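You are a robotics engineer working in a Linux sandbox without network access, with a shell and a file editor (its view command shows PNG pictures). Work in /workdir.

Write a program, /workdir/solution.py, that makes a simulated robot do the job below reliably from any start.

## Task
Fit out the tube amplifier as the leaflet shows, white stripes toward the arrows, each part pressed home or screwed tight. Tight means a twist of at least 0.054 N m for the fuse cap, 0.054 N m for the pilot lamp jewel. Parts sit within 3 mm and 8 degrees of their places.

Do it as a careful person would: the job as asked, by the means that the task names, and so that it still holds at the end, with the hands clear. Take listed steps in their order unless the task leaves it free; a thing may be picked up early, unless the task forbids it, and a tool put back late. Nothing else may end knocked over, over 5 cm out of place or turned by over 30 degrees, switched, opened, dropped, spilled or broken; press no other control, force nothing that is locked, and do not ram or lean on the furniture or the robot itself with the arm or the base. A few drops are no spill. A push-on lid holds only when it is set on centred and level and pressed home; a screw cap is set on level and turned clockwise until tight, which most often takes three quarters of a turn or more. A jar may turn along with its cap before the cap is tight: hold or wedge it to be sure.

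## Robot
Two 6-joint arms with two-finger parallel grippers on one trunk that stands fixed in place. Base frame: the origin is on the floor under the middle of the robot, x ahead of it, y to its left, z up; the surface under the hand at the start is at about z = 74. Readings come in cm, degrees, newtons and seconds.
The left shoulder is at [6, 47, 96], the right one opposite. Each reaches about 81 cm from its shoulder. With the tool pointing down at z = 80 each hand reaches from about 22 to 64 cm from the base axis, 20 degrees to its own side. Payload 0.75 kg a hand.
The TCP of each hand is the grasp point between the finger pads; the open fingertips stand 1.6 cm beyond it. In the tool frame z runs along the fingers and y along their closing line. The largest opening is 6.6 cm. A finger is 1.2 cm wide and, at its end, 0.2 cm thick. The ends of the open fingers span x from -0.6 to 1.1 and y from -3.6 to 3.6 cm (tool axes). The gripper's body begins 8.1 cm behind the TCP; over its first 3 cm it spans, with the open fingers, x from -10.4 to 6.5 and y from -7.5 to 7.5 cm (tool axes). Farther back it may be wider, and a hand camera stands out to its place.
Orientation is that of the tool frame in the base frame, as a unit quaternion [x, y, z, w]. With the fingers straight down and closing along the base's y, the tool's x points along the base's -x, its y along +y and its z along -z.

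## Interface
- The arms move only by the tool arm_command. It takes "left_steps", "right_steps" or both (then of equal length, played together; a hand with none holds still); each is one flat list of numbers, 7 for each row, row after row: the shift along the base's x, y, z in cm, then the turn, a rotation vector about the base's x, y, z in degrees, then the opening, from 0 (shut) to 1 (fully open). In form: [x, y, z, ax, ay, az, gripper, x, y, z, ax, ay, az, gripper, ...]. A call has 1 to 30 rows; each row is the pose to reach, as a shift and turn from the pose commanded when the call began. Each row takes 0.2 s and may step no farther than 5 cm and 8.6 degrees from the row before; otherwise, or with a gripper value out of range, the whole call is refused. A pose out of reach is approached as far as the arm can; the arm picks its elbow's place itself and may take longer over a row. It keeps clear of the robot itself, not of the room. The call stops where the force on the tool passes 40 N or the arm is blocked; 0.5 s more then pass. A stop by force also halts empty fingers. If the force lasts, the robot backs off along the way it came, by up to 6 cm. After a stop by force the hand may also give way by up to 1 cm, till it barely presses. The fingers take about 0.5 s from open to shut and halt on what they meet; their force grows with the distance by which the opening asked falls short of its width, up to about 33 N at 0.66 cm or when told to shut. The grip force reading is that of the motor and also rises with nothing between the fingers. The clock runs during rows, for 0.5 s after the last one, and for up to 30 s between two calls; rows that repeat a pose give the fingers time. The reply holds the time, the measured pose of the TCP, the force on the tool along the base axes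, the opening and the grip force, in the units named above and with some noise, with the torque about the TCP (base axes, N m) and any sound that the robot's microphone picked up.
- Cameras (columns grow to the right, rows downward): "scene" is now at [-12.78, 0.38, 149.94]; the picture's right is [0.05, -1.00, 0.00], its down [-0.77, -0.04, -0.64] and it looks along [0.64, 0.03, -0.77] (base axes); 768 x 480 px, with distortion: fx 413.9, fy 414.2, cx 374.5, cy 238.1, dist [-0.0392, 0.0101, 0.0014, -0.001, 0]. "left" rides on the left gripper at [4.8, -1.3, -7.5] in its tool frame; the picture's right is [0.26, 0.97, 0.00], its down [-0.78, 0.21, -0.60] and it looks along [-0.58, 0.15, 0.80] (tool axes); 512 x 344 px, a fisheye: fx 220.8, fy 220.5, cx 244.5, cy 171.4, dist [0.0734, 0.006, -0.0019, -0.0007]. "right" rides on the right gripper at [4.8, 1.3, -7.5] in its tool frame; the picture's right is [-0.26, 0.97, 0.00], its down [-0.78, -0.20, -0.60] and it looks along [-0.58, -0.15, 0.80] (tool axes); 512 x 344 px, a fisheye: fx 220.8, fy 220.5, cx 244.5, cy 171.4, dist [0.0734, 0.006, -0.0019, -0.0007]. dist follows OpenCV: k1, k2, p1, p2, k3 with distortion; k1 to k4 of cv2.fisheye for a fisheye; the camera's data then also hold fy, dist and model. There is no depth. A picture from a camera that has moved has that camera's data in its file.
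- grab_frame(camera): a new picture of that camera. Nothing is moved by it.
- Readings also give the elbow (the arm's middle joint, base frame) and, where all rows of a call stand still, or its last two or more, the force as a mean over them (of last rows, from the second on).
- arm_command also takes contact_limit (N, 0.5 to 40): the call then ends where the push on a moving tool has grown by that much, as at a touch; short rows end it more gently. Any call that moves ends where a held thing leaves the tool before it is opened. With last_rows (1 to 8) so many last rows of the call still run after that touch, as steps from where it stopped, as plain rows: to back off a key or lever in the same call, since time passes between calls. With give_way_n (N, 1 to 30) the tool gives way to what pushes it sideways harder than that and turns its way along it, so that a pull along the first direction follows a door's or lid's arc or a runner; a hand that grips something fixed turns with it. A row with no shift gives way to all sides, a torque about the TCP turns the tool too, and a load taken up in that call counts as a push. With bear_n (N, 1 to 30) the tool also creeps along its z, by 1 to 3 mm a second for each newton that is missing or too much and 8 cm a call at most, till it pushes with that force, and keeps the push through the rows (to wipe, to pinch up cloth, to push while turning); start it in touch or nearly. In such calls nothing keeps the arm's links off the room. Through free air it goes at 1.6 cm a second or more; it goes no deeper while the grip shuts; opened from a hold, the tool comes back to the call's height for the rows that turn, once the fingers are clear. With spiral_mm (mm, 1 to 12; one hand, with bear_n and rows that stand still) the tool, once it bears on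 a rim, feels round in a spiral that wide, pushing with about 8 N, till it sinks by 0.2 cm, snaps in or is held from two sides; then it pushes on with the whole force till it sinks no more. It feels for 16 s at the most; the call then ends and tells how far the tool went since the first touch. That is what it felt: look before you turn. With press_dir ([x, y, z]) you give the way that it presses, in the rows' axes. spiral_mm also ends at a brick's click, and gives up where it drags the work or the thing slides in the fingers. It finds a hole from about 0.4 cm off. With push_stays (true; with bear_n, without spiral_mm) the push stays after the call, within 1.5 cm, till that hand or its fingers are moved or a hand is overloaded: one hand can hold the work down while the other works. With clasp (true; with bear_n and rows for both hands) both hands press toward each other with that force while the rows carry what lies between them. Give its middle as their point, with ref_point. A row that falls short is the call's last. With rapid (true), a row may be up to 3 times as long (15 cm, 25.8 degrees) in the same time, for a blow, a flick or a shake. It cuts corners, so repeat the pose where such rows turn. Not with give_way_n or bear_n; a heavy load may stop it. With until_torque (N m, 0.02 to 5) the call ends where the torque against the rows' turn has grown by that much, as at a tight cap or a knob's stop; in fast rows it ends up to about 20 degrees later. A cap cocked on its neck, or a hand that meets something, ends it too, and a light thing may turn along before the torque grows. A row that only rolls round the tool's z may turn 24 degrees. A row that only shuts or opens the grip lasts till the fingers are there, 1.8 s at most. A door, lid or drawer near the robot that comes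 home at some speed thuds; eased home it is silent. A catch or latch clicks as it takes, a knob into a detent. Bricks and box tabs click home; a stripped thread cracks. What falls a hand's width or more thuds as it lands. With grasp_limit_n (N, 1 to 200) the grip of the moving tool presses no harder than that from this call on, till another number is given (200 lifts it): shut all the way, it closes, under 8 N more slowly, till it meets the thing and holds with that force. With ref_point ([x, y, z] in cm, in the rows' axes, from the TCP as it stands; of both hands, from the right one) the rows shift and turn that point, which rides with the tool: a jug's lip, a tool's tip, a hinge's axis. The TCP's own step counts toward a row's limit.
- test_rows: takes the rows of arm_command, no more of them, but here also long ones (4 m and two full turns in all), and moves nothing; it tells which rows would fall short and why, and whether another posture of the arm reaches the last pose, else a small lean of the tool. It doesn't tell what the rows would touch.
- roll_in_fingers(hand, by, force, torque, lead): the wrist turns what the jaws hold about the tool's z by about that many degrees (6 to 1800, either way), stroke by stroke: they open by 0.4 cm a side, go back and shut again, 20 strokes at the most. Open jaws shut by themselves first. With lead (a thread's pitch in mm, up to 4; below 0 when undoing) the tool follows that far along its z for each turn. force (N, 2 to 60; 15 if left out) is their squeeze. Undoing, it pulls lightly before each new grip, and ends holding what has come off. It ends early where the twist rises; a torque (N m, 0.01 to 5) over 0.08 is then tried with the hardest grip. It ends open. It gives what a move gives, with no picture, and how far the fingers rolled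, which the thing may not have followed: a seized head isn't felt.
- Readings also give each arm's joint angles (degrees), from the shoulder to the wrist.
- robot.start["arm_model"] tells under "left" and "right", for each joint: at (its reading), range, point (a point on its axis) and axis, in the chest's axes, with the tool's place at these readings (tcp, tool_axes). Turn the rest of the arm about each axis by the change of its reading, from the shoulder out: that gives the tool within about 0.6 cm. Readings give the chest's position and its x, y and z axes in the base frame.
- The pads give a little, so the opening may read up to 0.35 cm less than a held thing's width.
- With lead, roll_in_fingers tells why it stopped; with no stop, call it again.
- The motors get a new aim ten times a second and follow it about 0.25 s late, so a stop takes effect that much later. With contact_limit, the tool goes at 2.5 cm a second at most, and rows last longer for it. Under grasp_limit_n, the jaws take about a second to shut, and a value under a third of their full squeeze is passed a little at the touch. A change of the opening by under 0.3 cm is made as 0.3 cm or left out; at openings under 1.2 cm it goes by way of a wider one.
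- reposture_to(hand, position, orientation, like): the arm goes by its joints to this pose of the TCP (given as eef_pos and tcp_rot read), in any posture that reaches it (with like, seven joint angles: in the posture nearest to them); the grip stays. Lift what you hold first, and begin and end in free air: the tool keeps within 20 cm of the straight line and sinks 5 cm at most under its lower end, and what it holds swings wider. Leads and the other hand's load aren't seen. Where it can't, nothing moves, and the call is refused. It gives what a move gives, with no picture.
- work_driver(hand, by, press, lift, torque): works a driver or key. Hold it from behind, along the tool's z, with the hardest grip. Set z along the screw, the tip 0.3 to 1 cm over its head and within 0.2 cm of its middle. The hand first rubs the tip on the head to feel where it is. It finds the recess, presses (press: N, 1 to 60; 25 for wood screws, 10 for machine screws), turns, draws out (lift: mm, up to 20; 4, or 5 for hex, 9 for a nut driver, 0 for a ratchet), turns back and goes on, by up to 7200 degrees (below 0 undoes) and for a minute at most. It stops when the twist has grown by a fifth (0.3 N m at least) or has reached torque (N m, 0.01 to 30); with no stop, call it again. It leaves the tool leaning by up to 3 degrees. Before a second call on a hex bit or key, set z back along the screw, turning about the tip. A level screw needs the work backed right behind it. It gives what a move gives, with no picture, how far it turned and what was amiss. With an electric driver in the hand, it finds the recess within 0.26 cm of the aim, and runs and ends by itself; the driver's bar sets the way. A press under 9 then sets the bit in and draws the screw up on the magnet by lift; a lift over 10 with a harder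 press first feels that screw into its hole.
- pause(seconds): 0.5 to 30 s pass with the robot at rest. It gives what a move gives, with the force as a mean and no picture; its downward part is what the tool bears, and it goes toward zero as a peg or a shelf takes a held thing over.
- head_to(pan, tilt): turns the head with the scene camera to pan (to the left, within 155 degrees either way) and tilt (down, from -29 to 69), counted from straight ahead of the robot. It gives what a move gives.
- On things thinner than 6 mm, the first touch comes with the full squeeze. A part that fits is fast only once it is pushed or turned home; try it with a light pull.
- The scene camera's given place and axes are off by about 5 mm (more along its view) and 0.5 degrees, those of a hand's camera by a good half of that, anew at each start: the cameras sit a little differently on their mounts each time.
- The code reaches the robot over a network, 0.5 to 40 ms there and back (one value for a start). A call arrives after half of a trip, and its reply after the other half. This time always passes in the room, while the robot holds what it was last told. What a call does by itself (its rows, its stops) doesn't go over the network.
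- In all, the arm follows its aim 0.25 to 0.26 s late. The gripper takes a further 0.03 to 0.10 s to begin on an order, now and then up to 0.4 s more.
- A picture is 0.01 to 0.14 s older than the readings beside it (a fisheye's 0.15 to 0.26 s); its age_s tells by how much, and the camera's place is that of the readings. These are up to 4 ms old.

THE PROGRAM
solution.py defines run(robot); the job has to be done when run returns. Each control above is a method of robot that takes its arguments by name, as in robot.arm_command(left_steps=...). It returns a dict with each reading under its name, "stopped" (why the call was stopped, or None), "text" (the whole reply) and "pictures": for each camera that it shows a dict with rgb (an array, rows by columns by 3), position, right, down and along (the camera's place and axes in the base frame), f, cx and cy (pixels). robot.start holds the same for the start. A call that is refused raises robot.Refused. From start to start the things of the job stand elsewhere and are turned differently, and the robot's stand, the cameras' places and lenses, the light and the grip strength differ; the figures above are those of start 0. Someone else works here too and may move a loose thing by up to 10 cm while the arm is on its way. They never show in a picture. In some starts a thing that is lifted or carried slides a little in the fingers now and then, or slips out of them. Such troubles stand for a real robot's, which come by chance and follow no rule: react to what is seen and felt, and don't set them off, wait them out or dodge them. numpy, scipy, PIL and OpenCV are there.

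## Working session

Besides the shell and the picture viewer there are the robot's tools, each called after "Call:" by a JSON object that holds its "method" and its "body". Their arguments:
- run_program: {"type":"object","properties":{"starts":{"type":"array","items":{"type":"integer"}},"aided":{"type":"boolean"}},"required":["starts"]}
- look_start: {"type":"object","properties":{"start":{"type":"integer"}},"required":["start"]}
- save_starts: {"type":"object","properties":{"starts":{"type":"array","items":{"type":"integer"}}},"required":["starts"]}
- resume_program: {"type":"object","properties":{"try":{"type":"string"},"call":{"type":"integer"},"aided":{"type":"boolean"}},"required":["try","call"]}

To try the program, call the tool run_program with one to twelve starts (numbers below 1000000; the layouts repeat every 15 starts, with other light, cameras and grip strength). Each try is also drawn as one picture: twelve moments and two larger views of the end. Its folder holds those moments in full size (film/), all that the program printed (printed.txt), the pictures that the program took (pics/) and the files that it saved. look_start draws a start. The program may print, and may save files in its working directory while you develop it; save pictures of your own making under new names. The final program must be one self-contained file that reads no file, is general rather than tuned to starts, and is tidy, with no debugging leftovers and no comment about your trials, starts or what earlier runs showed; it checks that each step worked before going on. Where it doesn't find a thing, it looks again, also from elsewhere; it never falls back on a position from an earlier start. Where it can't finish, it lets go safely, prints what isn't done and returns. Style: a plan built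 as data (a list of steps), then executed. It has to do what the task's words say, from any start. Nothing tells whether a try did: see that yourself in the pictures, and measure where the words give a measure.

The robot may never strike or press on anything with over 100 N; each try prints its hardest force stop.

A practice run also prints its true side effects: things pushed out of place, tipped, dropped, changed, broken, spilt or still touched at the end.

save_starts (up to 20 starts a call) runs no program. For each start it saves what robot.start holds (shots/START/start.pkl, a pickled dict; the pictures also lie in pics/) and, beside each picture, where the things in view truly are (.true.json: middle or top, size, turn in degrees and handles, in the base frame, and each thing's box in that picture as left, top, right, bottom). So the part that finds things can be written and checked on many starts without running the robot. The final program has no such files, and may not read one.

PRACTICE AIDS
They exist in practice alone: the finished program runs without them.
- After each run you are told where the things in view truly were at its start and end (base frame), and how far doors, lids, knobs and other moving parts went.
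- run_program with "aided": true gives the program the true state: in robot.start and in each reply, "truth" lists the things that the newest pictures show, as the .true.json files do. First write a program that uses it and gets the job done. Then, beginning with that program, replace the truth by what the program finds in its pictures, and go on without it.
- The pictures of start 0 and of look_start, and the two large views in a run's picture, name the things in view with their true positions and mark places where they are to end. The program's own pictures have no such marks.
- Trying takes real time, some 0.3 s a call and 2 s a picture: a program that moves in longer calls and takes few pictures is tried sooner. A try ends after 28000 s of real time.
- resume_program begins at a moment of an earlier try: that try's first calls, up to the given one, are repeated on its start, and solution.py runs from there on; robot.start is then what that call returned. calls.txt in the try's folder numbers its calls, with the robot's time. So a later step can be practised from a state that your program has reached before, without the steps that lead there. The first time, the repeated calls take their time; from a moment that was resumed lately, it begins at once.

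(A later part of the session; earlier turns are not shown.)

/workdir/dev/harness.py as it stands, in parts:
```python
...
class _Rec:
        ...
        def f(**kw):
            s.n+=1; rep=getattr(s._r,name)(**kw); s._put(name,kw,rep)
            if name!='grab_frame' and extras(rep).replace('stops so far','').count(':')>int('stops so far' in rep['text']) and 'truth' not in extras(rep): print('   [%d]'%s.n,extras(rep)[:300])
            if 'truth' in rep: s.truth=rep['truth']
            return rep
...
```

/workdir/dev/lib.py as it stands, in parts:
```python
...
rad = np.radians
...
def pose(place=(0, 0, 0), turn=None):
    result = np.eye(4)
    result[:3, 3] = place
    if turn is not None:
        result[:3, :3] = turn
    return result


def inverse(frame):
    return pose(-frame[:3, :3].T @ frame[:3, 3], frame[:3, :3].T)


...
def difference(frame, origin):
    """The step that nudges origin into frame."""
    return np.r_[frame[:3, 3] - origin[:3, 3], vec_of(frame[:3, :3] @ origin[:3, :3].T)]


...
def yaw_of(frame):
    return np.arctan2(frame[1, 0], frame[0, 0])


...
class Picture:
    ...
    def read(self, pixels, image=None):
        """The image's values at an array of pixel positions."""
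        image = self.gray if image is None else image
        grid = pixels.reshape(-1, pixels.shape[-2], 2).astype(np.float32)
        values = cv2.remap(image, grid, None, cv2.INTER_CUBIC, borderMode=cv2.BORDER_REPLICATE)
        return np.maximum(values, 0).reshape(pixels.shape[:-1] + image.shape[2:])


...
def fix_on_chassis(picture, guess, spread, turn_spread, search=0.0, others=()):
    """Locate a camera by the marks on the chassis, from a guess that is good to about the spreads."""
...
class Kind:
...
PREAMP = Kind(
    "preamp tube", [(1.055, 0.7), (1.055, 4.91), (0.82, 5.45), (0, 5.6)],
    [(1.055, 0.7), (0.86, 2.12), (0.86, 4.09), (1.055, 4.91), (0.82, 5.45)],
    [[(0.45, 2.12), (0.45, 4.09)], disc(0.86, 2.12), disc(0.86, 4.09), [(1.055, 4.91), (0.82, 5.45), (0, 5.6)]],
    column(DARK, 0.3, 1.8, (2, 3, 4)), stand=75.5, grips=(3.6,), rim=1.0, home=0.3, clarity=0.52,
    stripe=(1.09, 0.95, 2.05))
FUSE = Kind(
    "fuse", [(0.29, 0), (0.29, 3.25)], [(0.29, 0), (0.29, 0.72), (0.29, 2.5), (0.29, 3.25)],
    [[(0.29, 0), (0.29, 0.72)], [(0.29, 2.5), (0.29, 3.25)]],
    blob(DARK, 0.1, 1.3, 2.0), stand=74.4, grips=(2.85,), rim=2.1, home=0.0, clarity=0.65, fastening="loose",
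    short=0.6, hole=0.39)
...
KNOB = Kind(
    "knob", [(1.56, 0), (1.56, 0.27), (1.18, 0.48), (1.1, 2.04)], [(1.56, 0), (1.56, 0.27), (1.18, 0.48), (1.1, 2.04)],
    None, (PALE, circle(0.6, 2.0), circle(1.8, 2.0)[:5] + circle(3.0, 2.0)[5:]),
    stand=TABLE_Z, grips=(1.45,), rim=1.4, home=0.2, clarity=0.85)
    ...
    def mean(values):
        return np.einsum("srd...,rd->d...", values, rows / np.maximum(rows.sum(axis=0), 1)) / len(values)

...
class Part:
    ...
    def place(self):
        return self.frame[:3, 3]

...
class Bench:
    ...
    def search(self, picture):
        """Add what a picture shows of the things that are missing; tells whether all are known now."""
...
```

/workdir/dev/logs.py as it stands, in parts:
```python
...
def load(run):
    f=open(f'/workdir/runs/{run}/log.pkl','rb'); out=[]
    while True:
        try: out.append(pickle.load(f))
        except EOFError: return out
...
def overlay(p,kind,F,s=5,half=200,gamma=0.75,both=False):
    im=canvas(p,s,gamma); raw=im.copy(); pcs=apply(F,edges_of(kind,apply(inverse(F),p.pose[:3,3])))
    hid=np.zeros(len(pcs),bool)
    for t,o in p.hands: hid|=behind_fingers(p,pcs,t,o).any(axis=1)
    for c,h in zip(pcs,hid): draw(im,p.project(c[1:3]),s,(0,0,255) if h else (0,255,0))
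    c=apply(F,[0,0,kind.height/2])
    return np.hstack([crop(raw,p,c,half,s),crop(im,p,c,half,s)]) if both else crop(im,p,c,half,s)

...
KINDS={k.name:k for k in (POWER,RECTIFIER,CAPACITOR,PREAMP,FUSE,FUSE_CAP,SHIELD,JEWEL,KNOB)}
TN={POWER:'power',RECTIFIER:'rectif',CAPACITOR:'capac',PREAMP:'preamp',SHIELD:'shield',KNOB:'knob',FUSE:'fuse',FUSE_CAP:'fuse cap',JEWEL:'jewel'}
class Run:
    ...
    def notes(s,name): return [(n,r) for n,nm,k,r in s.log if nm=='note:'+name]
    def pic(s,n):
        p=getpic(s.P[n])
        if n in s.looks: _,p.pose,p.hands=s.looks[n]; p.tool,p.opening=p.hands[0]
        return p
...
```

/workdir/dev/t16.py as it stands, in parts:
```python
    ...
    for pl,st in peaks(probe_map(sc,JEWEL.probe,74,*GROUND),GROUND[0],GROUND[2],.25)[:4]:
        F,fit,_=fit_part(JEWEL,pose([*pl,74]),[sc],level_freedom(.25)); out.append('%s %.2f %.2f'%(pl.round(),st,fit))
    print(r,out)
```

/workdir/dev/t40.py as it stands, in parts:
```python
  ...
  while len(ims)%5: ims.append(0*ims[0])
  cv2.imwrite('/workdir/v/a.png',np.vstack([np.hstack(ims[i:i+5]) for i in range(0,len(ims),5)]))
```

```bash
cd /workdir; python3 dev/sum.py 032 | cut -c1-2500
```

```text
032_start66 rec@180 h1; cap@271 tilt4; fus@306 h8 !fit: the fuse does not find its seatB; fusC@569 s20; jew@816 s20; kno@1030 !All parts are fitted. !real time 2105, cpu 58, calls 1065;
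032_start67 rec@178 h1; cap@263 p2; fus@292 h2; pre@342 !fit: the fingers did not close on the preamp tube; pre@431 !fit: the preamp tube is not where it was; pre@437 yaw154 tilt90; pre@464 !fit: the preamp tube is not where it was; pre@470 !fit: the preamp tube is not where it was; pre@476 !fit: the preamp tube is not where it was; pre@482 !fit: the preamp tube is not where it was; pre@489 !fit: the preamp tube is not where it was; fusC@494 !fit: the fuse cap is not where it was; fusC@501 s20; jew@764 h2 s20 !fit: the jewel does not get tight; jew@945 !fit: no jewel is to be seen; jew@947 !fit: no jewel is to be seen; jew@949 !fit: no jewel is to be seen; jew@951 !fit: no jewel is to be seen; kno@1016 !Not done: the preamp tube at -11.6, -4.4 cm from the middle of the chassis. !Not done: the jewel at -15.0, -9.0 cm from the middle of the chassis. !real time 2137, cpu 70, calls 1050;
032_start68 pow@42 p2; pow@95 h1 yaw-5; cap@271 yaw-5; fusC@433 s20; jew@700 s21 !fit: the jewel does not get tight; jew@871 !fit: no jewel is to be seen; jew@873 !fit: no jewel is to be seen; jew@875 !fit: no jewel is to be seen; jew@877 !fit: no jewel is to be seen; kno@942 !Not done: the jewel at -15.0, -9.0 cm from the middle of the chassis. !real time 2021, cpu 54, calls 972;
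032_start71 pow@42 end0.00 end0.00 end0.00 !fit: the power tube is not to be seen in its seat; pow@123 h5 <[142] the force on the tool passed> <[146] the arm was blocked > <[149] the arm was blocked > <[154] the force on the tool passed> <[159] the arm was blocked > <[163] the arm was blocked > <[167] the arm was blocked > <[171] the arm was blocked > <[174] the force on the tool passed> <[177] the force on the tool passed> <[181] the arm was blocked > <[184] the force on the tool passed> <[188] the force on the tool passed> <[192] the arm was blocked > <[195] the arm was blocked > <[198] the arm was blocked > <[200] the force on the tool passed> <[204] the force on the tool passed> <[208] the force on the tool passed> <[211] the arm was blocked > <[214] the arm was blocked > <[217] the arm was blocked > <[220] the force on the tool passed> !fit: the left arm was stopped: stopped in row 11 (left hand): the force on the tool passedB !recover: the power tube can't be set in with this gripB !recover: the power tube can't be set in with this grip; fus@348 h2; pre@410 p2 <[413] thud > <[465] the force on the tool passed> end0.00 end0.00; fusC@545 h1 s24; jew@881 s10; kno@1028 !Not done: the power tube at 2.9, 1.0 cm from the middle of the chassis. !Not done: the power tube at -2.9, 1.0 cm from the middle of the chassis. !Not done: the power tube at -8.7, 1.0 cm from the middle of the chassis. !Not done: the power tube at -14.5, 1.0 cm from the middle of the chassis. !real time 2111, cpu 56, calls 1063;
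032_start72 fusC@401 s18; jew@629 s20 !fit: the jewel does not get tight; jew@766 !fit: no jewel is to be seen; jew@768 !fit: no jewel is to be seen; jew@770 !fit: no jewel is to be seen; jew@772 !fit: no jewel is to be seen; kno@836 !Not done: the jewel at -15.0, -9.0 cm from the middle of the chassis. !real time 1872, cpu 57, calls 872;
032_start73 cap@265 p2 tilt4; fus@301 h1; fusC@436 s20; jew@691 s11; kno@843 !All parts are fitted. !real time 1855, cpu 52, calls 877;
032_start74 pow@42T !fit: the power tube is not between the fingers; pow@122 !fit: the power tube is not where it was; pow@129T !fit: the power tube is not between the fingers; pow@138 !fit: the power tube is not where it was; pow@143T !fit: the power tube is not between the fingers; pow@151 !fit: the power tube is not where it was; pow@158 !fit: the power tube is not between the fingers; pow@167 !fit: the power tube is not where it was; pow@172 !fit: the power tube is not between the fingers; pow@181 !fit: the power tube is not where it was; pow@186 !fit: the power tube is not between the fingers; pow@194 !fit: the power tube is not where it was; pow@199 !fit: the power tube is not where it was; pow@204 !fit: the power tube is not where it was; pow@209T !fit: the power tube is not where it was; pow@216 !fit: the power tube is not where it was; pow@221 !fit: the power tube is not where it was; pow@226 !fit: the power tube is not between the fingers; pow@235T !fit: the power tube is not where it was; pow@240 !fit: the power tube is not where it was; rec@245 !fit: the rectifier is not where it was; rec@272 !fit: the rectifier is not where it was; rec@277 !fit: the rectifier is not where it was; rec@282 !fit: the rectifier is not between the fingers; rec@290 h8 p4 !fit: the rectifier does not find its seatB;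 cap@443 p2; cap@510 !fit: the capacitor is not where it was; cap@515 !fit: the capacitor is not between the fingers; cap@523 !fit: the capacitor is not where it was; cap@528 !fit: the capacitor is not where it was; cap@533 !fit: the capacitor is not where it was; fus@538 !fit: the fuse is not where it was; fus@545 !fit: the fuse is not where it was; fus@551 !fit: the fuse is not where it was; fus@556 !fit: the fuse is not where it was; fus@563 !fit: the fuse is not where it was; pre@694 !fit: the preamp tube is not where it was; pre@699 !fit: the fingers did not close on the preamp tube; pre@714 h1 p2; fusC@760 !fit: the fuse cap is not where it was; fusC@768 !fit: the fuse cap is not where it was; fusC@775 !fit: the fuse cap is not where it was; fusC@782 !fit: no fuse cap can be brought to its place; fusC@784 !fit: no fuse cap can be brought to its place; shi@786 !fit: the shield is not where it was; shi@797 !fit: the shield is not where it was; shi@806 !fit: the shield is not where it was; shi@813 !fit: the shield is not where it was; shi@869 !fit: the shield is not where it was; shi@929 !fit: the shield is not where it was; jew@988 !fit: the jewel is n
032_start77 pow@135 h8 p4 !fit: the power tube does not find its seatB; pow@271 h1; cap@351 h2 p2; cap@407 p2; fus@442 h4; fusC@615 h1 s54; jew@1103 s10; kno@1248 !All parts are fitted. !real time 2323, cpu 56, calls 1281;
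```

```bash
cd /workdir; head -40 runs/032_start74/printed.txt | cut -c1-230; echo ......; head -32 runs/032_start71/printed.txt | cut -c1-230
```

```text
[42] survey 19 [55.41 -2.79] [('shield', [32.1, 19.8]), ('shield', [35.4, 26.6]), ('shield', [41.4, 32.1]), ('knob', [33.0, -25.2]), ('knob', [35.0, -11.9]), ('knob', [30.9, -35.5]), ('fuse c', [38.1, -17.1]), ('jewel', [28.3, 35.
[42] ===== power tube (2.8999999999999986, 1.0)
[114] choose left [67.74 34.16 74.8 ] cost 6.4 h 8.3 lean 18 head -42 turn 60 sure 15.2 views 9 TWIST
[116]  locate 1 True 0.28 [67.55 34.69] TRUE d [-2.56  1.13  0.  ] yaw -6 tilt 0
[119]  locate 1 False 0.25 [67.55 34.69] TRUE d [-2.44  1.42 -0.1 ] yaw -6 tilt 5
fit: the power tube is not between the fingers
[122] survey 19 [55.41 -2.79] [('shield', [32.1, 19.8]), ('shield', [35.4, 26.5]), ('shield', [41.4, 32.1]), ('knob', [33.0, -25.2]), ('knob', [35.0, -11.9]), ('knob', [30.9, -35.5]), ('fuse c', [38.1, -17.1]), ('jewel', [28.4, 35
[122] ===== power tube (2.8999999999999986, 1.0)
[124] choose left [65.6  41.05 74.8 ] cost 7.1 h 8.3 lean 48 head 36 turn -84 sure -0.0 views 11 
[126]  locate 1 False 0.10 [65.6  41.05] 
fit: the power tube is not where it was
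[129] survey 19 [55.41 -2.79] [('shield', [32.1, 19.8]), ('shield', [35.4, 26.6]), ('shield', [41.4, 32.1]), ('knob', [35.0, -11.9]), ('knob', [33.0, -25.2]), ('knob', [30.9, -35.5]), ('fuse c', [38.1, -17.1]), ('jewel', [28.3, 35
[129] ===== power tube (2.8999999999999986, 1.0)
[129] choose left [67.47 34.67 74.8 ] cost 9.6 h 8.3 lean 30 head -30 turn -30 sure 15.2 views 9 TWIST
[131]  locate 1 True 0.28 [67.68 34.37] 
[134]  locate 1 True 0.30 [67.68 34.46] 
[134]  locate 2 False 0.26 [67.68 34.46] 
fit: the power tube is not between the fingers
[138] survey 19 [55.41 -2.79] [('shield', [32.1, 19.8]), ('shield', [35.4, 26.5]), ('shield', [41.4, 32.1]), ('knob', [33.0, -25.2]), ('knob', [35.0, -11.9]), ('knob', [30.9, -35.5]), ('fuse c', [38.1, -17.1]), ('jewel', [28.3, 35
[138] ===== power tube (2.8999999999999986, 1.0)
[138] choose left [65.6  41.05 74.8 ] cost 10.9 h 8.3 lean 48 head 24 turn -84 sure -0.0 views 11 
[140]  locate 1 False 0.18 [65.6  41.05] 
fit: the power tube is not where it was
[143] survey 19 [55.41 -2.79] [('shield', [32.1, 19.8]), ('shield', [35.4, 26.5]), ('shield', [41.4, 32.1]), ('knob', [35.0, -11.9]), ('knob', [33.0, -25.1]), ('knob', [30.9, -35.5]), ('fuse c', [38.1, -17.1]), ('jewel', [28.3, 35
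[143] ===== power tube (2.8999999999999986, 1.0)
[143] choose left [67.68 34.46 74.8 ] cost 12.3 h 8.3 lean 30 head -66 turn 54 sure 15.2 views 9 TWIST
[145]  locate 1 True 0.27 [67.99 34.17] 
[148]  locate 1 False 0.22 [67.99 34.17] 
fit: the power tube is not between the fingers
[151] survey 19 [55.41 -2.79] [('shield', [32.1, 19.8]), ('shield', [35.4, 26.5]), ('shield', [41.4, 32.1]), ('knob', [35.0, -11.9]), ('knob', [33.0, -25.2]), ('knob', [30.9, -35.5]), ('fuse c', [38.1, -17.1]), ('jewel', [28.3, 35
[151] ===== power tube (-2.9000000000000004, 1.0)
[151] choose left [71.96 38.57 74.8 ] cost 6.2 h 8.3 lean 42 head -30 turn -40 sure 0.9 views 6 
[154]  locate 1 False 0.16 [71.96 38.57] 
fit: the power tube is not where it was
[158] survey 19 [55.41 -2.79] [('shield', [32.1, 19.8]), ('shield', [35.4, 26.5]), ('shield', [41.4, 32.1]), ('knob', [35.0, -11.9]), ('knob', [33.0, -25.2]), ('knob', [30.9, -35.5]), ('fuse c', [38.1, -17.1]), ('jewel', [28.3, 35
[158] ===== power tube (-2.9000000000000004, 1.0)
[158] choose left [67.99 34.17 74.8 ] cost 6.6 h 8.3 lean 42 head -42 turn -30 sure 15.2 views 9 
[160]  locate 1 True 0.31 [67.86 34.46] TRUE d [-2.8   0.93  0.  ] yaw -6 tilt 0
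[163]  locate 1 True 0.28 [67.74 34.68] TRUE d [-2.56  1.24  0.  ] yaw -5 tilt 2
[163]  locate 2 False 0.22 [67.74 34.68] TRUE d [-2.56  1.24  0.  ] yaw -5 tilt 2
......
[42] survey 19 [55.26 -2.29] [('shield', [34.5, 29.7]), ('shield', [32.4, 22.3]), ('shield', [33.7, 16.7]), ('knob', [40.1, -28.9]), ('knob', [34.3, -24.3]), ('knob', [27.6, -20.2]), ('fuse c', [46.0, -30.0]), ('jewel', [33.0, 39.
[42] ===== power tube (2.8999999999999986, 1.0)
[54] choose left [62.22 30.59 74.8 ] cost 2.6 h 8.3 lean 42 head -90 turn 41 sure 16.2 views 1 
[57]  locate 1 True 0.59 [62.06 30.44] TRUE d [ 0.11 -0.01  0.  ] yaw -40 tilt 0
[60]  locate 1 True 0.53 [62.07 30.4 ] TRUE d [ 0.06 -0.02  0.  ] yaw -40 tilt 0
[60]  locate 2 True 0.55 [62.06 30.43] TRUE d [ 0.1  -0.01  0.  ] yaw -40 tilt 0
[63]  lower h -0.19 off [-0.15 -0.03] rot [-0.1  0.8 -0.1] F [-10.0, 1.5, 3.7]
[65]  took opening 2.88 of 3.10 pad off [ 0.02  0.01 -0.2 ]
[68]   stripe 2 turn 2 sure 23.0
[68]  view None fits 0.60 0.60 moved [-0.07  0.13  0.05]  marks [None] at [2.97 0.85 4.42] yaw 1.6 tilt [0.2 0.8] TRUE d [ 0.12 -0.2  -0.12] yaw 1 tilt 0
[70]   stripe 0 turn 0 sure 29.9
[70]  view None fits 0.62 0.64 moved [-0.03  0.1   0.09]  marks [5] at [2.89 0.98 3.13] yaw -0.0 tilt [-0.4 -0.6] TRUE d [ 0.1  -0.22 -0.13] yaw -1 tilt 1
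[82]  lower h 0.56 off [-0.01 -0.01] rot [-1.4 -0.8  0.4] F [19.0, -18.5, 0.0]
   [86] heard: snap | stops so far: 1, the hardest at 40 N | stopped in row 5 (left hand): the force on the tool passed its limit at 40 N (the readings are from after the stop); the commanded pose is now the measured one
[87]  pressed [3.08 1.2  0.37] yaw 0.2 tilt [-1.7 -1.2] ['snap']
[93]  END fit 0.00 [0. 0. 0.] tilt 0.0 marks None TRUE d [ 0.09 -0.15  0.  ] yaw -1 tilt 0
[95]  END fit 0.00 [0. 0. 0.] tilt 0.0 marks None TRUE d [ 0.09 -0.15  0.  ] yaw -1 tilt 0
[97]  END fit 0.00 [0. 0. 0.] tilt 0.0 marks None TRUE d [ 0.09 -0.15  0.  ] yaw -1 tilt 0
fit: the power tube is not to be seen in its seat
[123] survey 18 [55.26 -2.29] [('shield', [34.5, 29.7]), ('shield', [32.4, 22.3]), ('shield', [33.7, 16.7]), ('knob', [40.1, -28.9]), ('knob', [34.3, -24.3]), ('knob', [27.6, -20.2]), ('fuse c', [46.0, -30.0]), ('jewel', [33.0, 39
[123] ===== power tube (2.8999999999999986, 1.0)
[124] choose left [61.45 24.14 74.8 ] cost 2.6 h 8.3 lean 42 head -54 turn 5 sure 12.0 views 3 
[126]  locate 1 True 0.60 [61.4  24.13] TRUE d [ 0.09 -0.03  0.  ] yaw -5 tilt 0
[129]  locate 1 True 0.54 [61.42 24.08] TRUE d [ 0.04 -0.04  0.  ] yaw -5 tilt 0
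[129]  locate 2 True 0.54 [61.41 24.1 ] TRUE d [ 0.06 -0.04  0.  ] yaw -5 tilt 0
[131]  lower h 0.05 off [-0.    0.02] rot [-0.1  0.1  0.1] F [1.8, -0.5, 4.4]
[132]  took opening 2.88 of 3.10 pad off [0.06 0.06 0.01]
[135]   stripe 2 turn 1 sure 22.7
[135]  view None fits 0.38 0.52 moved [-0.76  1.12  0.2 ]  marks [None] at [-0.52  2.17  5.48] yaw 2.0 tilt [7.6 3.2] TRUE d [ 0.88  0.04 -0.48] yaw 0 tilt 9
[139]   stripe 2 turn 0 sure 28.0
[139]  view None fits 0.39 0.35 moved [ 0.21  0.32 -0.11]  marks [None] at [1.43 4.31 3.01] yaw 2.0 tilt [-5.3 -7.2] TRUE d [-0.59 -1.19 -0.11] yaw 0 tilt 2
   [142] stops so far: 2, the hardest at 40 N | stopped in row 3 (left hand): the force on the tool passed its limit at 40 N (the readings are from after the stop); the commanded pose is now the measured one
```

View /workdir/runs/032_start74/film.png

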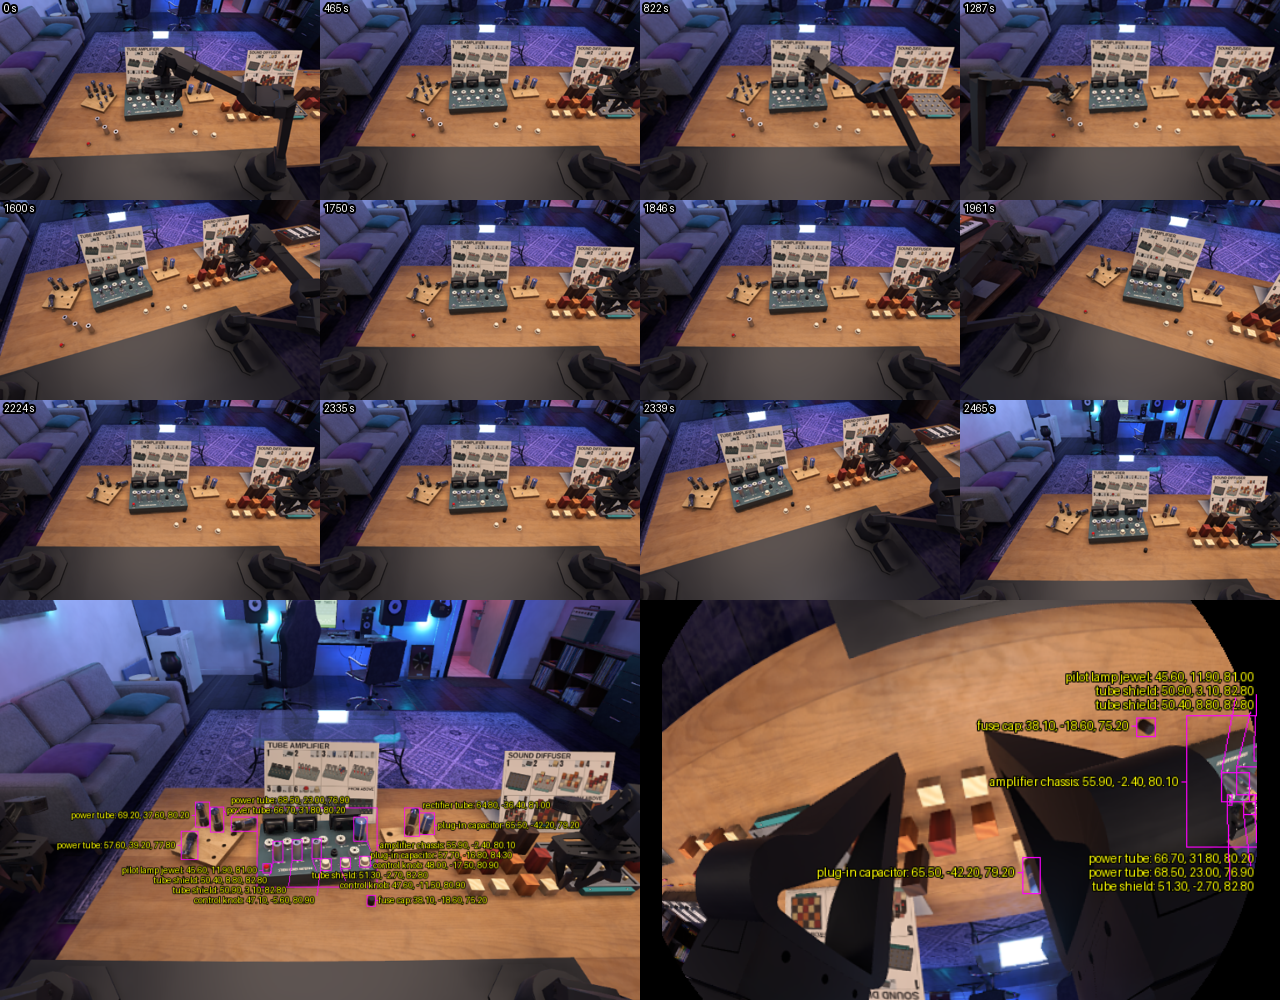

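```bash
cd /workdir/dev; cat > th.py <<'E'
from logs import *
import lib,io
def thaw(b,robot=None):
    class U(pickle.Unpickler):
        def persistent_load(s,i): return KINDS[i[1]] if i[0]=='kind' else getattr(lib,i[1]) if i[0]=='class' else robot
    return U(io.BytesIO(b)).load()
def state(R,n=0): return thaw([r for m,r in R.notes('snap') if m>=n][0][1])
def trueC(R):
    c=[t for t in R.log[0][3]['truth'] if 'chassis' in t['name']][0]; return c
E
cat > t43.py <<'E'
from th import *
for d in sorted(glob.glob('/workdir/runs/027_*')+glob.glob('/workdir/runs/032_*')):
    R=Run(os.path.basename(d)); f=state(R); C=f.bench.chassis; c=trueC(R)
    ns=[n for n in R.P if not isinstance(n,tuple) and R.P[n][0]=='scene']; n=ns[1]
    p=R.pic(n); g=inverse(C)@p.pose; fix=fix_on_chassis(p,g,.5,rad(.6),2.0,[])
    errs=[]
    for t in R.log[0][3]['truth']:
        q=[x for x in f.bench.parts if TN[x.kind] in t['name']]
        if q: e=min((x.place[:2]-t['centre'][:2] for x in q),key=norm); errs.append(e)
    errs=np.array(errs)
    print(R.name,ns[:3],'C-true',C[:2,3]-c['centre'][:2],'yaw %.1f'%(np.degrees(yaw_of(C))-c['yaw']),'fix',fix and (fix.marks,(C@fix.camera)[:3,3]-p.pose[:3,3],np.degrees(difference(C@fix.camera,p.pose)[3:])),'parts mean',errs.mean(0),'max',abs(errs-errs.mean(0)).max(0))
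E
python3 t43.py
```

```text
027_start60 [4, 42] C-true [-0.22  0.02] yaw -0.2 fix (15, array([-0.54, -0.  ,  0.09]), array([-0.17,  0.02,  0.13])) parts mean [0.02 0.06] max [0.22 0.15]
027_start61 [4, 42] C-true [-0.08 -0.24] yaw -0.1 fix (17, array([-0.78, -0.27, -0.47]), array([-0.26,  0.07,  0.11])) parts mean [ 0.13 -0.23] max [0.41 0.16]
027_start62 [4, 42] C-true [-0.26 -0.37] yaw -0.7 fix (17, array([-0.04,  0.85, -0.04]), array([ 0.26, -0.09, -0.24])) parts mean [ 0.1  -0.34] max [0.41 0.28]
027_start63 [4, 42, 209] C-true [-0.47  0.16] yaw 0.0 fix (17, array([ 0.28,  1.03, -0.16]), array([ 0.28, -0.11, -0.09])) parts mean [-0.28  0.11] max [0.32 0.12]
027_start64 [4, 42, 788] C-true [ 0.14 -0.28] yaw -0.1 fix (17, array([ 0.8 , -1.12,  0.33]), array([-0.16, -0.09, -0.31])) parts mean [ 0.45 -0.05] max [0.4  0.22]
027_start65 [4, 42, 795] C-true [0.12 0.09] yaw 0.3 fix (17, array([-0.19,  0.32, -0.23]), array([ 0.04, -0.14,  0.01])) parts mean [0.29 0.07] max [0.38 0.2 ]
027_start69 [4, 42, 346] C-true [-0.34  0.43] yaw -0.1 fix (17, array([-0.85,  0.37,  0.27]), array([-0.09, -0.12,  0.06])) parts mean [-0.19  0.36] max [0.48 0.14]
027_start70 [4, 42] C-true [-0.65 -0.02] yaw -0.3 fix (17, array([-0.84, -0.95, -0.41]), array([-0.53, -0.14,  0.33])) parts mean [-0.34  0.15] max [0.37 0.28]
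032_start66 [4, 42, 423] C-true [0.14 0.51] yaw 0.5 fix (17, array([0.02, 0.73, 0.4 ]), array([-0.33, -0.14,  0.59])) parts mean [0.24 0.42] max [0.75 0.17]
032_start67 [4, 42, 402] C-true [-0.69 -0.29] yaw -0.8 fix (17, array([-0.29,  0.33,  0.72]), array([ 0.3 , -0.02, -0.45])) parts mean [-0.35 -0.3 ] max [0.42 0.15]
032_start68 [4, 42, 871] C-true [-0.85  0.54] yaw 0.8 fix (17, array([-0.19,  0.74, -0.01]), array([-0.19, -0.07,  0.42])) parts mean [-0.74  0.61] max [0.81 0.28]
032_start71 [4, 42, 100] C-true [ 0.26 -0.29] yaw -0.7 fix (17, array([ 0.23, -0.3 , -0.29]), array([-0.09, -0.08,  0.02])) parts mean [ 0.5  -0.21] max [0.36 0.25]
032_start72 [4, 42, 766] C-true [-0.52  0.31] yaw 0.2 fix (17, array([-0.98,  0.95,  0.15]), array([-0.13, -0.05,  0.4 ])) parts mean [-0.41  0.17] max [0.68 0.16]
032_start73 [4, 42] C-true [-0.14 -0.08] yaw -0.1 fix (17, array([0.24, 0.47, 0.38]), array([-0.18, -0.34,  0.21])) parts mean [ 0.1  -0.07] max [0.28 0.11]
032_start74 [4, 42, 122] C-true [-0.49 -0.39] yaw 0.0 fix None parts mean [0.41 2.08] max [0.51 0.7 ]
032_start77 [4, 42, 271] C-true [-0.21 -0.36] yaw -0.7 fix (17, array([-0.94,  0.13,  0.6 ]), array([-0.05, -0.15,  0.  ])) parts mean [ 0.09 -0.3 ] max [0.38 0.2 ]
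```

```bash
cd /workdir; python3 - <<'E'
import re,glob
for d in sorted(glob.glob('/workdir/runs/032_*')):
  t=open(d+'/printed.txt').read()
  for b in t.split('===== ')[1:]:
    s=re.findall(r'stroke head (\S+) twist (\S+) open (\S+) pad off \[(.*?)\]',b)
    if s:
        print(d[-2:],b[:8],len(s),re.search(r'lean \S+',b)[0],re.findall(r'lower h (\S+)',b)[1:],' '.join('%d'%(1000*float(x[1])) for x in s),'| z',' '.join('%d'%(100*float(x[3].split()[2])) for x in s[::3]),re.findall(r'END fit (\S+ \[.*?\] tilt \S+)',b))
E
grep -A16 "^\[342\] =====" runs/032_start67/printed.txt | cut -c1-200;  grep -A22 "^\[437\] =====" runs/032_start67/printed.txt | cut -c1-200
```

```text
66 fuse cap 20 lean 18 ['0.06'] 55 38 43 71 3 76 66 53 51 30 102 92 181 124 95 121 200 158 61 123 | z 12 0 0 -4 -12 -16 -17 ['0.56 [-0.02  0.01  0.01] tilt 0.3']
66 jewel (- 20 lean 12 ['0.02'] 30 56 -65 -23 -85 139 18 -9 -50 -13 47 4 15 23 -39 1 29 5 96 48 | z 12 2 -19 -21 -22 -22 -21 ['0.75 [-0.01  0.02  0.07] tilt 0.4']
67 fuse cap 20 lean 18 ['0.06'] 22 52 49 15 110 47 32 62 67 62 104 118 185 115 189 128 158 110 148 183 | z 6 4 -20 5 -6 -10 -8 ['0.66 [-0.01  0.    0.01] tilt 0.1']
67 jewel (- 20 lean 12 ['0.32', '0.28', '0.00'] -5 123 -13 -44 -28 -6 63 -27 45 22 33 77 22 87 27 60 46 23 -5 13 | z 5 -8 -17 -15 -14 -15 -16 ['0.53 [-0.04  0.    0.06] tilt 0.4']
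68 fuse cap 20 lean 18 ['0.04'] 40 33 49 35 24 28 68 72 53 52 85 45 159 57 115 115 101 113 148 134 | z 15 8 9 1 -19 -16 -27 ['0.58 [-0.01  0.02  0.04] tilt 0.1']
68 jewel (- 21 lean 12 ['0.04'] -52 -13 -31 -22 -39 32 0 34 -36 -19 -38 -36 -17 -58 -19 27 -5 -27 -15 -29 -23 | z 9 -9 -8 -8 -7 -8 -8 ['0.69 [-0.04 -0.02  0.1 ] tilt 0.7']
71 fuse cap 24 lean 12 ['1.16', '-0.02'] 33 -2 38 -44 73 13 26 69 22 35 24 78 -3 32 34 159 160 150 141 171 129 152 122 162 | z 0 -32 -42 -28 -44 -59 -59 -59 ['0.56 [-0.03  0.03  0.08] tilt 0.4']
71 jewel (- 10 lean 12 ['0.08'] -40 -41 -51 -57 -46 91 74 64 66 75 | z 9 -9 -11 -14 ['0.87 [-0.01  0.01  0.04] tilt 0.4']
72 fuse cap 18 lean 18 ['0.02'] 36 31 25 41 54 32 15 40 38 2 67 60 55 100 109 116 142 112 | z -4 6 10 4 -3 -2 ['0.64 [-0.01  0.01  0.02] tilt 0.1']
72 jewel (- 20 lean 12 ['0.07'] -57 -26 94 -91 -7 -27 -15 -27 -4 -5 -11 -26 -26 -18 1 -39 -11 -26 -32 3 | z 1 -8 -17 -17 -17 -19 -18 ['0.55 [-0.01 -0.03  0.1 ] tilt 0.7']
73 fuse cap 20 lean 18 ['0.08'] 18 43 44 20 2 71 65 20 14 52 126 163 168 162 126 165 207 151 180 186 | z 1 -6 2 -8 -16 -16 -6 ['0.51 [-0.02  0.03  0.09] tilt 0.2']
73 jewel (- 11 lean 12 ['0.02'] -39 -38 -22 -57 -44 -31 65 146 85 48 42 | z 10 -5 -21 -25 ['0.81 [-0.01  0.02  0.1 ] tilt 0.5']
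74 jewel (- 10 lean 12 ['0.03'] -19 -63 -25 -50 -35 100 68 68 66 102 | z 11 -11 -17 -17 ['0.84 [0.   0.02 0.09] tilt 0.5']
77 fuse cap 54 lean 42 ['1.00', '-0.02'] -29 22 1 26 -45 17 -50 -27 40 6 -8 -7 12 17 11 -7 -41 38 14 22 17 1 -27 -41 1 -12 -67 -22 37 52 69 105 155 149 127 96 48 90 158 161 96 123 123 168 84 144 128 85 91 154 152 163 108 134 | z -7 4 2 8 3 7 -3 4 -3 2 2 5 -3 -4 -4 4 -6 -1 ['0.62 [-0.02 -0.02  0.03] tilt 0.7']
77 jewel (- 10 lean 12 ['-0.08'] -63 -17 -64 -74 -42 -3 30 69 37 25 | z 0 -10 -19 -16 ['0.85 [-0.01  0.02  0.06] tilt 0.4']
[342] ===== preamp tube (0.0, -4.4)
[362] choose left [59.93 32.28 75.5 ] cost 0.1 h 3.6 lean 18 head -36 turn 6 sure 18.2 views 3 
[364]  locate 1 True 0.60 [59.98 32.28] TRUE d [ 0.12 -0.    0.  ] yaw -7 tilt 0
[366]  locate 1 True 0.62 [59.93 32.28] TRUE d [0.12 0.04 0.  ] yaw -7 tilt 0
[366]  locate 2 True 0.59 [59.95 32.28] TRUE d [0.12 0.03 0.  ] yaw -7 tilt 0
[369]  lower h -0.03 off [-0.03 -0.07] rot [ 0.1  0.4 -0.2] F [-6.7, 1.3, 3.8]
[370]  took opening 1.94 of 2.11 pad off [ 0.02 -0.03 -0.04]
[373]   stripe 0 turn 0 sure 24.7
[373]  view None fits 0.48 0.47 moved [0.08 0.   0.02]  marks [40] at [-0.05 -4.32  3.41] yaw 0.3 tilt [-0.3  0. ] TRUE d [-0.05 -0.28 -0.01] yaw -1 tilt 0
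[375]   stripe -0 turn 0 sure 29.0
[375]  view None fits 0.39 0.50 moved [ 0.1   0.01 -0.29]  marks [38] at [-0.13 -4.45  1.91] yaw -0.2 tilt [1.9 3.2] TRUE d [ 0.03 -0.25  0.39] yaw -1 tilt 1
[385]  lower h 0.32 off [ 0.2  -0.35] rot [-0.3 -0.2 -0.2] F [-8.8, 11.2, 5.1]
[393]  pressed [-0.16 -4.9  -0.26] yaw 0.0 tilt [0.9 0.9] []
fit: the fingers did not close on the preamp tube
[402] survey 19 [49.21 -0.79] [('shield', [37.9, 21.6]), ('shield', [38.8, 26.4]), ('shield', [46.0, 34.6]), ('knob', [39.9, -25.1]), ('knob', [47.5, -22.5]), ('knob', [32.2, -19.9]), ('fuse c', [48.4
[402] ===== preamp tube (0.0, -4.4)
[402] choose left [55.78 24.81 75.5 ] cost 0.1 h 3.6 lean 18 head -6 turn -24 sure 12.0 views 2 
[437] ===== preamp tube (-5.8, -4.4)
[437] choose left [61.29 26.01 75.5 ] cost 0.2 h 3.6 lean 18 head 36 turn -52 sure 17.8 views 4 
[439]  locate 1 True 0.53 [61.29 25.98] TRUE d [0.04 0.   0.  ] yaw 53 tilt 0
[441]  locate 1 True 0.58 [61.27 26.01] TRUE d [0.07 0.01 0.  ] yaw 53 tilt 0
[441]  locate 2 True 0.54 [61.28 26.  ] TRUE d [0.06 0.01 0.  ] yaw 53 tilt 0
[443]  lower h -0.15 off [-0.03  0.16] rot [ 0.5  0.3 -0.2] F [-6.1, 3.0, 5.1]
[445]  took opening 1.91 of 2.11 pad off [ 0.06  0.02 -0.17]
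[448]   stripe 0 turn 0 sure 28.5
[448]  view None fits 0.42 0.41 moved [ 0.15 -0.01  0.03]  marks [25] at [-5.91 -4.1   3.4 ] yaw 0.0 tilt [-0.6 -0.6] TRUE d [ 1.91 -2.3  -3.5 ] yaw 154 tilt 90
[450]   stripe 0 turn 0 sure 37.3
[450]  view None fits 0.43 0.45 moved [0.03 0.01 0.03]  marks [26] at [-5.83 -4.58  2.56] yaw 0.2 tilt [-0.   1.3] TRUE d [ 1.83 -1.82 -2.66] yaw 154 tilt 90
[458]  lower h 0.49 off [ 0.09 -0.08] rot [1.  0.9 0.2] F [-2.8, 2.5, 11.9]
   [460] heard: snap
[461]  pressed [-5.84 -4.46  0.24] yaw 0.6 tilt [0.8 1.1] ['snap']
[464]  END fit 0.52 [ 0.02  0.02 -0.08] tilt 0.3 marks 23 TRUE d [ 1.8 -2.  -0.4] yaw 154 tilt 90
[464] ===== preamp tube (-11.6, -4.4)
[464] choose left [59.95 32.28 75.5 ] cost 0.0 h 3.6 lean 18 head -36 turn 6 sure 29.0 views 3 
[466]  locate 1 False 0.12 [59.95 32.28] 
fit: the preamp tube is not where it was
[470] survey 19 [49.21 -0.79] [('shield', [37.9, 21.6]), ('shield', [38.8, 26.4]), ('shield', [46.0, 34.6]), ('knob', [39.9, -25.1]), ('knob', [47.5, -22.5]), ('knob', [32.2, -19.9]), ('fuse c', [48.4
[470] ===== preamp tube (-11.6, -4.4)
[470] choose left [59.95 32.28 75.5 ] cost 1.1 h 3.6 lean 12 head 12 turn 6 sure 29.0 views 3 
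[472]  locate 1 False 0.16 [59.95 32.28] 
```

```bash
cd /workdir; python3 - <<'E'
import re,glob
for d in sorted(glob.glob('/workdir/runs/032_*')):
  t=open(d+'/printed.txt').read()
  for b in t.split('===== ')[1:]:
    s=re.findall(r'stroke head (\S+) twist (\S+) open (\S+) pad off \[(.*?)\]',b)
    if s and b[:5]=='jewel':
        print(d[-2:],' '.join('%d/%d'%(1000*float(x[1]),100*float(x[2])) for x in s[:14]),'head',s[1][0])
E
cd dev; cat > t44.py <<'E'
from th import *
ims=[]
for a in sys.argv[1:]:
    run,n=a.split(':'); R=Run(run); n=int(n)
    kn,ps,G,fs,oth=dict(R.notes('view2'))[n]; p=R.pic(ps[0][0]); k=KINDS[kn]; s=5 if k in(FUSE,KNOB,PREAMP) else 2
    im=np.hstack([overlay(p,k,fs[0][0],s,250,both=True),overlay(p,k,fs[1][0],s,250)]); cv2.putText(im,'%s %.2f %.2f'%(a,fs[0][1],fs[1][1]),(5,15),0,.5,(0,255,255)); ims.append(im)
cv2.imwrite('/workdir/v/a.png',np.vstack(ims))
E
python3 t44.py 032_start67:373 032_start67:375; cd ..; sed -n '/^\[306\] =====/,/^fit:/p' runs/032_start66/printed.txt | grep -v stripe | cut -c1-190;  sed -n '/^\[135\] =====/,/^fit:/p' runs/032_start77/printed.txt | grep -v stripe| cut -c1-190
```

```text
66 30/206 56/215 -65/215 -23/215 -85/215 139/206 18/206 -9/206 -50/206 -13/206 47/206 4/206 15/206 23/206 head -57
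67 -5/206 123/202 -13/209 -44/212 -28/209 -6/209 63/209 -27/209 45/209 22/209 33/209 77/209 22/209 87/209 head -63
68 -52/206 -13/209 -31/214 -22/212 -39/206 32/212 0/211 34/209 -36/211 -19/211 -38/211 -36/211 -17/211 -58/211 head -54
71 -40/204 -41/204 -51/209 -57/212 -46/209 91/209 74/209 64/209 66/209 75/209 head -63
72 -57/206 -26/202 94/206 -91/206 -7/209 -27/212 -15/212 -27/212 -4/212 -5/212 -11/212 -26/212 -26/212 -18/212 head -66
73 -39/212 -38/208 -22/208 -57/212 -44/208 -31/208 65/215 146/215 85/215 48/212 42/212 head -54
74 -19/215 -63/215 -25/208 -50/208 -35/204 100/211 68/211 68/208 66/208 102/211 head -57
77 -63/204 -17/208 -64/208 -74/213 -42/211 -3/211 30/211 69/208 37/211 25/208 head -56
[306] ===== fuse (5.8, -4.4)
[306] choose right [ 58.73 -27.78  74.4 ] cost 0.2 h 2.9 lean 12 head 6 turn 12  
[308]  locate 1 True 0.60 [ 58.73 -27.73] TRUE d [-0.03 -0.25  0.  ] yaw -5 tilt 0
[310]  locate 1 True 0.61 [ 58.83 -27.68] TRUE d [ 0.02 -0.35  0.  ] yaw -5 tilt 0
[310]  locate 2 True 0.50 [ 58.81 -27.69] TRUE d [ 0.01 -0.33  0.  ] yaw -5 tilt 0
[313]  lower h 0.03 off [0.04 0.01] rot [ 0.1 -0.1 -0.2] F [-4.9, -2.3, 4.4]
[314]  took opening 0.48 of 0.58 pad off [0.13 0.04 0.02]
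[317]  view None fits 0.58 0.57 moved [ 0.05  0.06 -0.01]  marks [35] at [ 5.63 -4.42  4.73] yaw 97.7 tilt [ 0.8 -0.4] TRUE d [-0.04 -0.18 -0.03] yaw 7 tilt 0
[320]  view None fits 0.52 0.52 moved [-0.02  0.05  0.01]  marks [35] at [ 5.72 -4.52  3.61] yaw 97.4 tilt [0.  0.8] TRUE d [-0.03 -0.09 -0.01] yaw 7 tilt 1
[326]  lower h 1.53 off [0.05 0.04] rot [-0.8  0.9 -0.4] F [-16.8, -16.7, 8.5]
[330]  view None fits 0.57 0.50 moved [-0.06  0.04  0.02]  marks [34] at [ 5.82 -4.5   3.74] yaw 97.7 tilt [-0.5  0.2] TRUE d [-0.02 -0.11 -0.04] yaw 6 tilt 1
[340]  lower h 1.47 off [-0.01  0.02] rot [ 1.5 -1.3  0.2] F [10.6, 12.2, 3.7]
[345]  view None fits 0.51 0.56 moved [-0.08  0.06  0.04]  marks [34] at [ 5.67 -4.38  3.44] yaw 97.9 tilt [0.4 0.3] TRUE d [ 0.04 -0.03 -0.04] yaw 6 tilt 0
[354]  lower h 1.63 off [ 0.07 -0.05] rot [-0.4  1.2 -0.4] F [-12.3, -11.4, 8.0]
[359]  view None fits 0.48 0.52 moved [-0.1   0.05  0.01]  marks [33] at [ 5.74 -4.38  3.59] yaw 97.6 tilt [ 0.4 -0.2] TRUE d [-0.03 -0.03  0.01] yaw 5 tilt 0
[364]  lower h 1.54 off [-0.16 -0.03] rot [-0.2  0.1 -0.4] F [-4.2, -4.6, 5.9]
[368]  view None fits 0.54 0.51 moved [-0.06  0.05  0.01]  marks [34] at [ 5.82 -4.49  3.65] yaw 97.4 tilt [ 0.1 -0.4] TRUE d [-0.03 -0.12  0.05] yaw 4 tilt 0
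[374]  lower h 1.50 off [0.07 0.08] rot [-0.5  0.6 -0. ] F [3.3, 4.6, 8.0]
[379]  view None fits 0.46 0.52 moved [-0.08  0.05  0.02]  marks [34] at [ 5.75 -4.41  3.68] yaw 97.4 tilt [-0.1  0.2] TRUE d [-0.05 -0.1   0.02] yaw 3 tilt 0
[385]  lower h 1.61 off [0.11 0.13] rot [ 1.8 -1.2  0.3] F [13.4, 15.5, 3.4]
[390]  view None fits 0.51 0.50 moved [-0.06  0.06  0.02]  marks [34] at [ 5.82 -4.4   3.38] yaw 97.4 tilt [-0.4 -0.3] TRUE d [-0.02 -0.11  0.02] yaw 3 tilt 1
[398]  lower h 1.46 off [-0.08  0.15] rot [-0.8 -0.  -0.4] F [-9.2, -9.4, 6.9]
fit: the fuse does not find its seat
[135] ===== power tube (-14.5, 1.0)
[135] choose left [63.37 42.52 74.8 ] cost 0.1 h 8.3 lean 18 head 0 turn 61 sure 9.1 views 1 
[137]  locate 1 True 0.50 [63.34 42.52] TRUE d [ 0.04 -0.17  0.  ] yaw -61 tilt 0
[139]  locate 1 True 0.48 [63.34 42.51] TRUE d [ 0.04 -0.17  0.  ] yaw -61 tilt 0
[139]  locate 2 True 0.49 [63.34 42.51] TRUE d [ 0.04 -0.17  0.  ] yaw -61 tilt 0
[142]  lower h -0.17 off [-0.11  0.04] rot [ 0.2  0.5 -0.1] F [-1.1, 0.8, 4.0]
[143]  took opening 2.94 of 3.10 pad off [-0.11  0.04 -0.25]
[146]  view None fits 0.63 0.63 moved [ 0.07 -0.07  0.11]  marks [None] at [-14.44   1.     4.1 ] yaw 0.2 tilt [-0.5 -0.7] TRUE d [-0.05 -0.18 -0.1 ] yaw 1 tilt 1
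[148]  view None fits 0.63 0.63 moved [ 0.06 -0.08  0.1 ]  marks [None] at [-14.44   0.83   3.16] yaw 22.7 tilt [-0.4  0.4] TRUE d [-0.07 -0.11 -0.16] yaw 0 tilt 1
[160]  lower h 1.03 off [ 0.14 -0.01] rot [-1.3 -0.5 -0.3] F [14.7, -9.6, 4.8]
[164]  pressed [-14.49   1.19   1.23] yaw 0.0 tilt [-1.6 -0.5] []
[168]  view None fits 0.60 0.61 moved [-0.14 -0.2   0.15]  marks [None] at [-14.45   0.81   3.12] yaw -0.9 tilt [-0.6  1.3] TRUE d [-0.05  0.01 -0.22] yaw -22 tilt 2
[177]  lower h 0.99 off [ 0.04 -0.11] rot [1.1 0.8 0.2] F [-12.9, 6.5, 9.4]
[181]  pressed [-14.4    1.04   1.2 ] yaw 0.6 tilt [1.  0.5] []
[185]  view None fits 0.59 0.60 moved [-0.2  -0.22  0.16]  marks [None] at [-14.37   0.82   2.97] yaw -0.2 tilt [-0.2  0.6] TRUE d [-0.02 -0.01 -0.17] yaw -21 tilt 1
[192]  lower h 1.03 off [ 0.09 -0.04] rot [ 0.   1.  -0.1] F [-10.6, 5.2, 10.3]
[196]  pressed [-14.43   1.11   1.23] yaw 0.1 tilt [-0.1  0.8] []
[200]  view None fits 0.56 0.58 moved [-0.29 -0.26  0.16]  marks [None] at [-14.51   0.84   2.91] yaw -0.1 tilt [-0.2  1.1] TRUE d [-0.08 -0.01 -0.21] yaw -20 tilt 2
[207]  lower h 2.22 off [0.21 0.02] rot [-0.4 -0.2  0.2] F [18.7, -10.1, -1.0]
[211]  view None fits 0.55 0.55 moved [-0.29 -0.28  0.16]  marks [None] at [-14.57   0.96   2.93] yaw 1.1 tilt [-0.2  0.2] TRUE d [-0.12 -0.02 -0.23] yaw -20 tilt 1
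[216]  lower h 1.39 off [ 0.26 -0.11] rot [0.4 0.6 0.2] F [-7.8, 4.6, 4.1]
[220]  view None fits 0.57 0.58 moved [-0.29 -0.28  0.14]  marks [None] at [-14.47   0.98   2.96] yaw -0.9 tilt [-0.2 -0. ] TRUE d [-0.01 -0.07 -0.16] yaw -21 tilt 1
[227]  lower h 0.97 off [ 0.25 -0.15] rot [-0.3 -0.   0.3] F [1.4, -3.0, 13.2]
[231]  view None fits 0.46 0.53 moved [-0.51 -0.4   0.12]  marks [None] at [-14.38   0.83   2.93] yaw 0.1 tilt [-1.   2.3] TRUE d [-0.1   0.09 -0.13] yaw -20 tilt 3
[240]  lower h 0.94 off [0.06 0.09] rot [1.1 0.3 0.4] F [0.6, -2.9, 11.5]
[244]  pressed [-14.48   1.08   1.14] yaw 0.7 tilt [1.1 0. ] []
fit: the power tube does not find its seat
```

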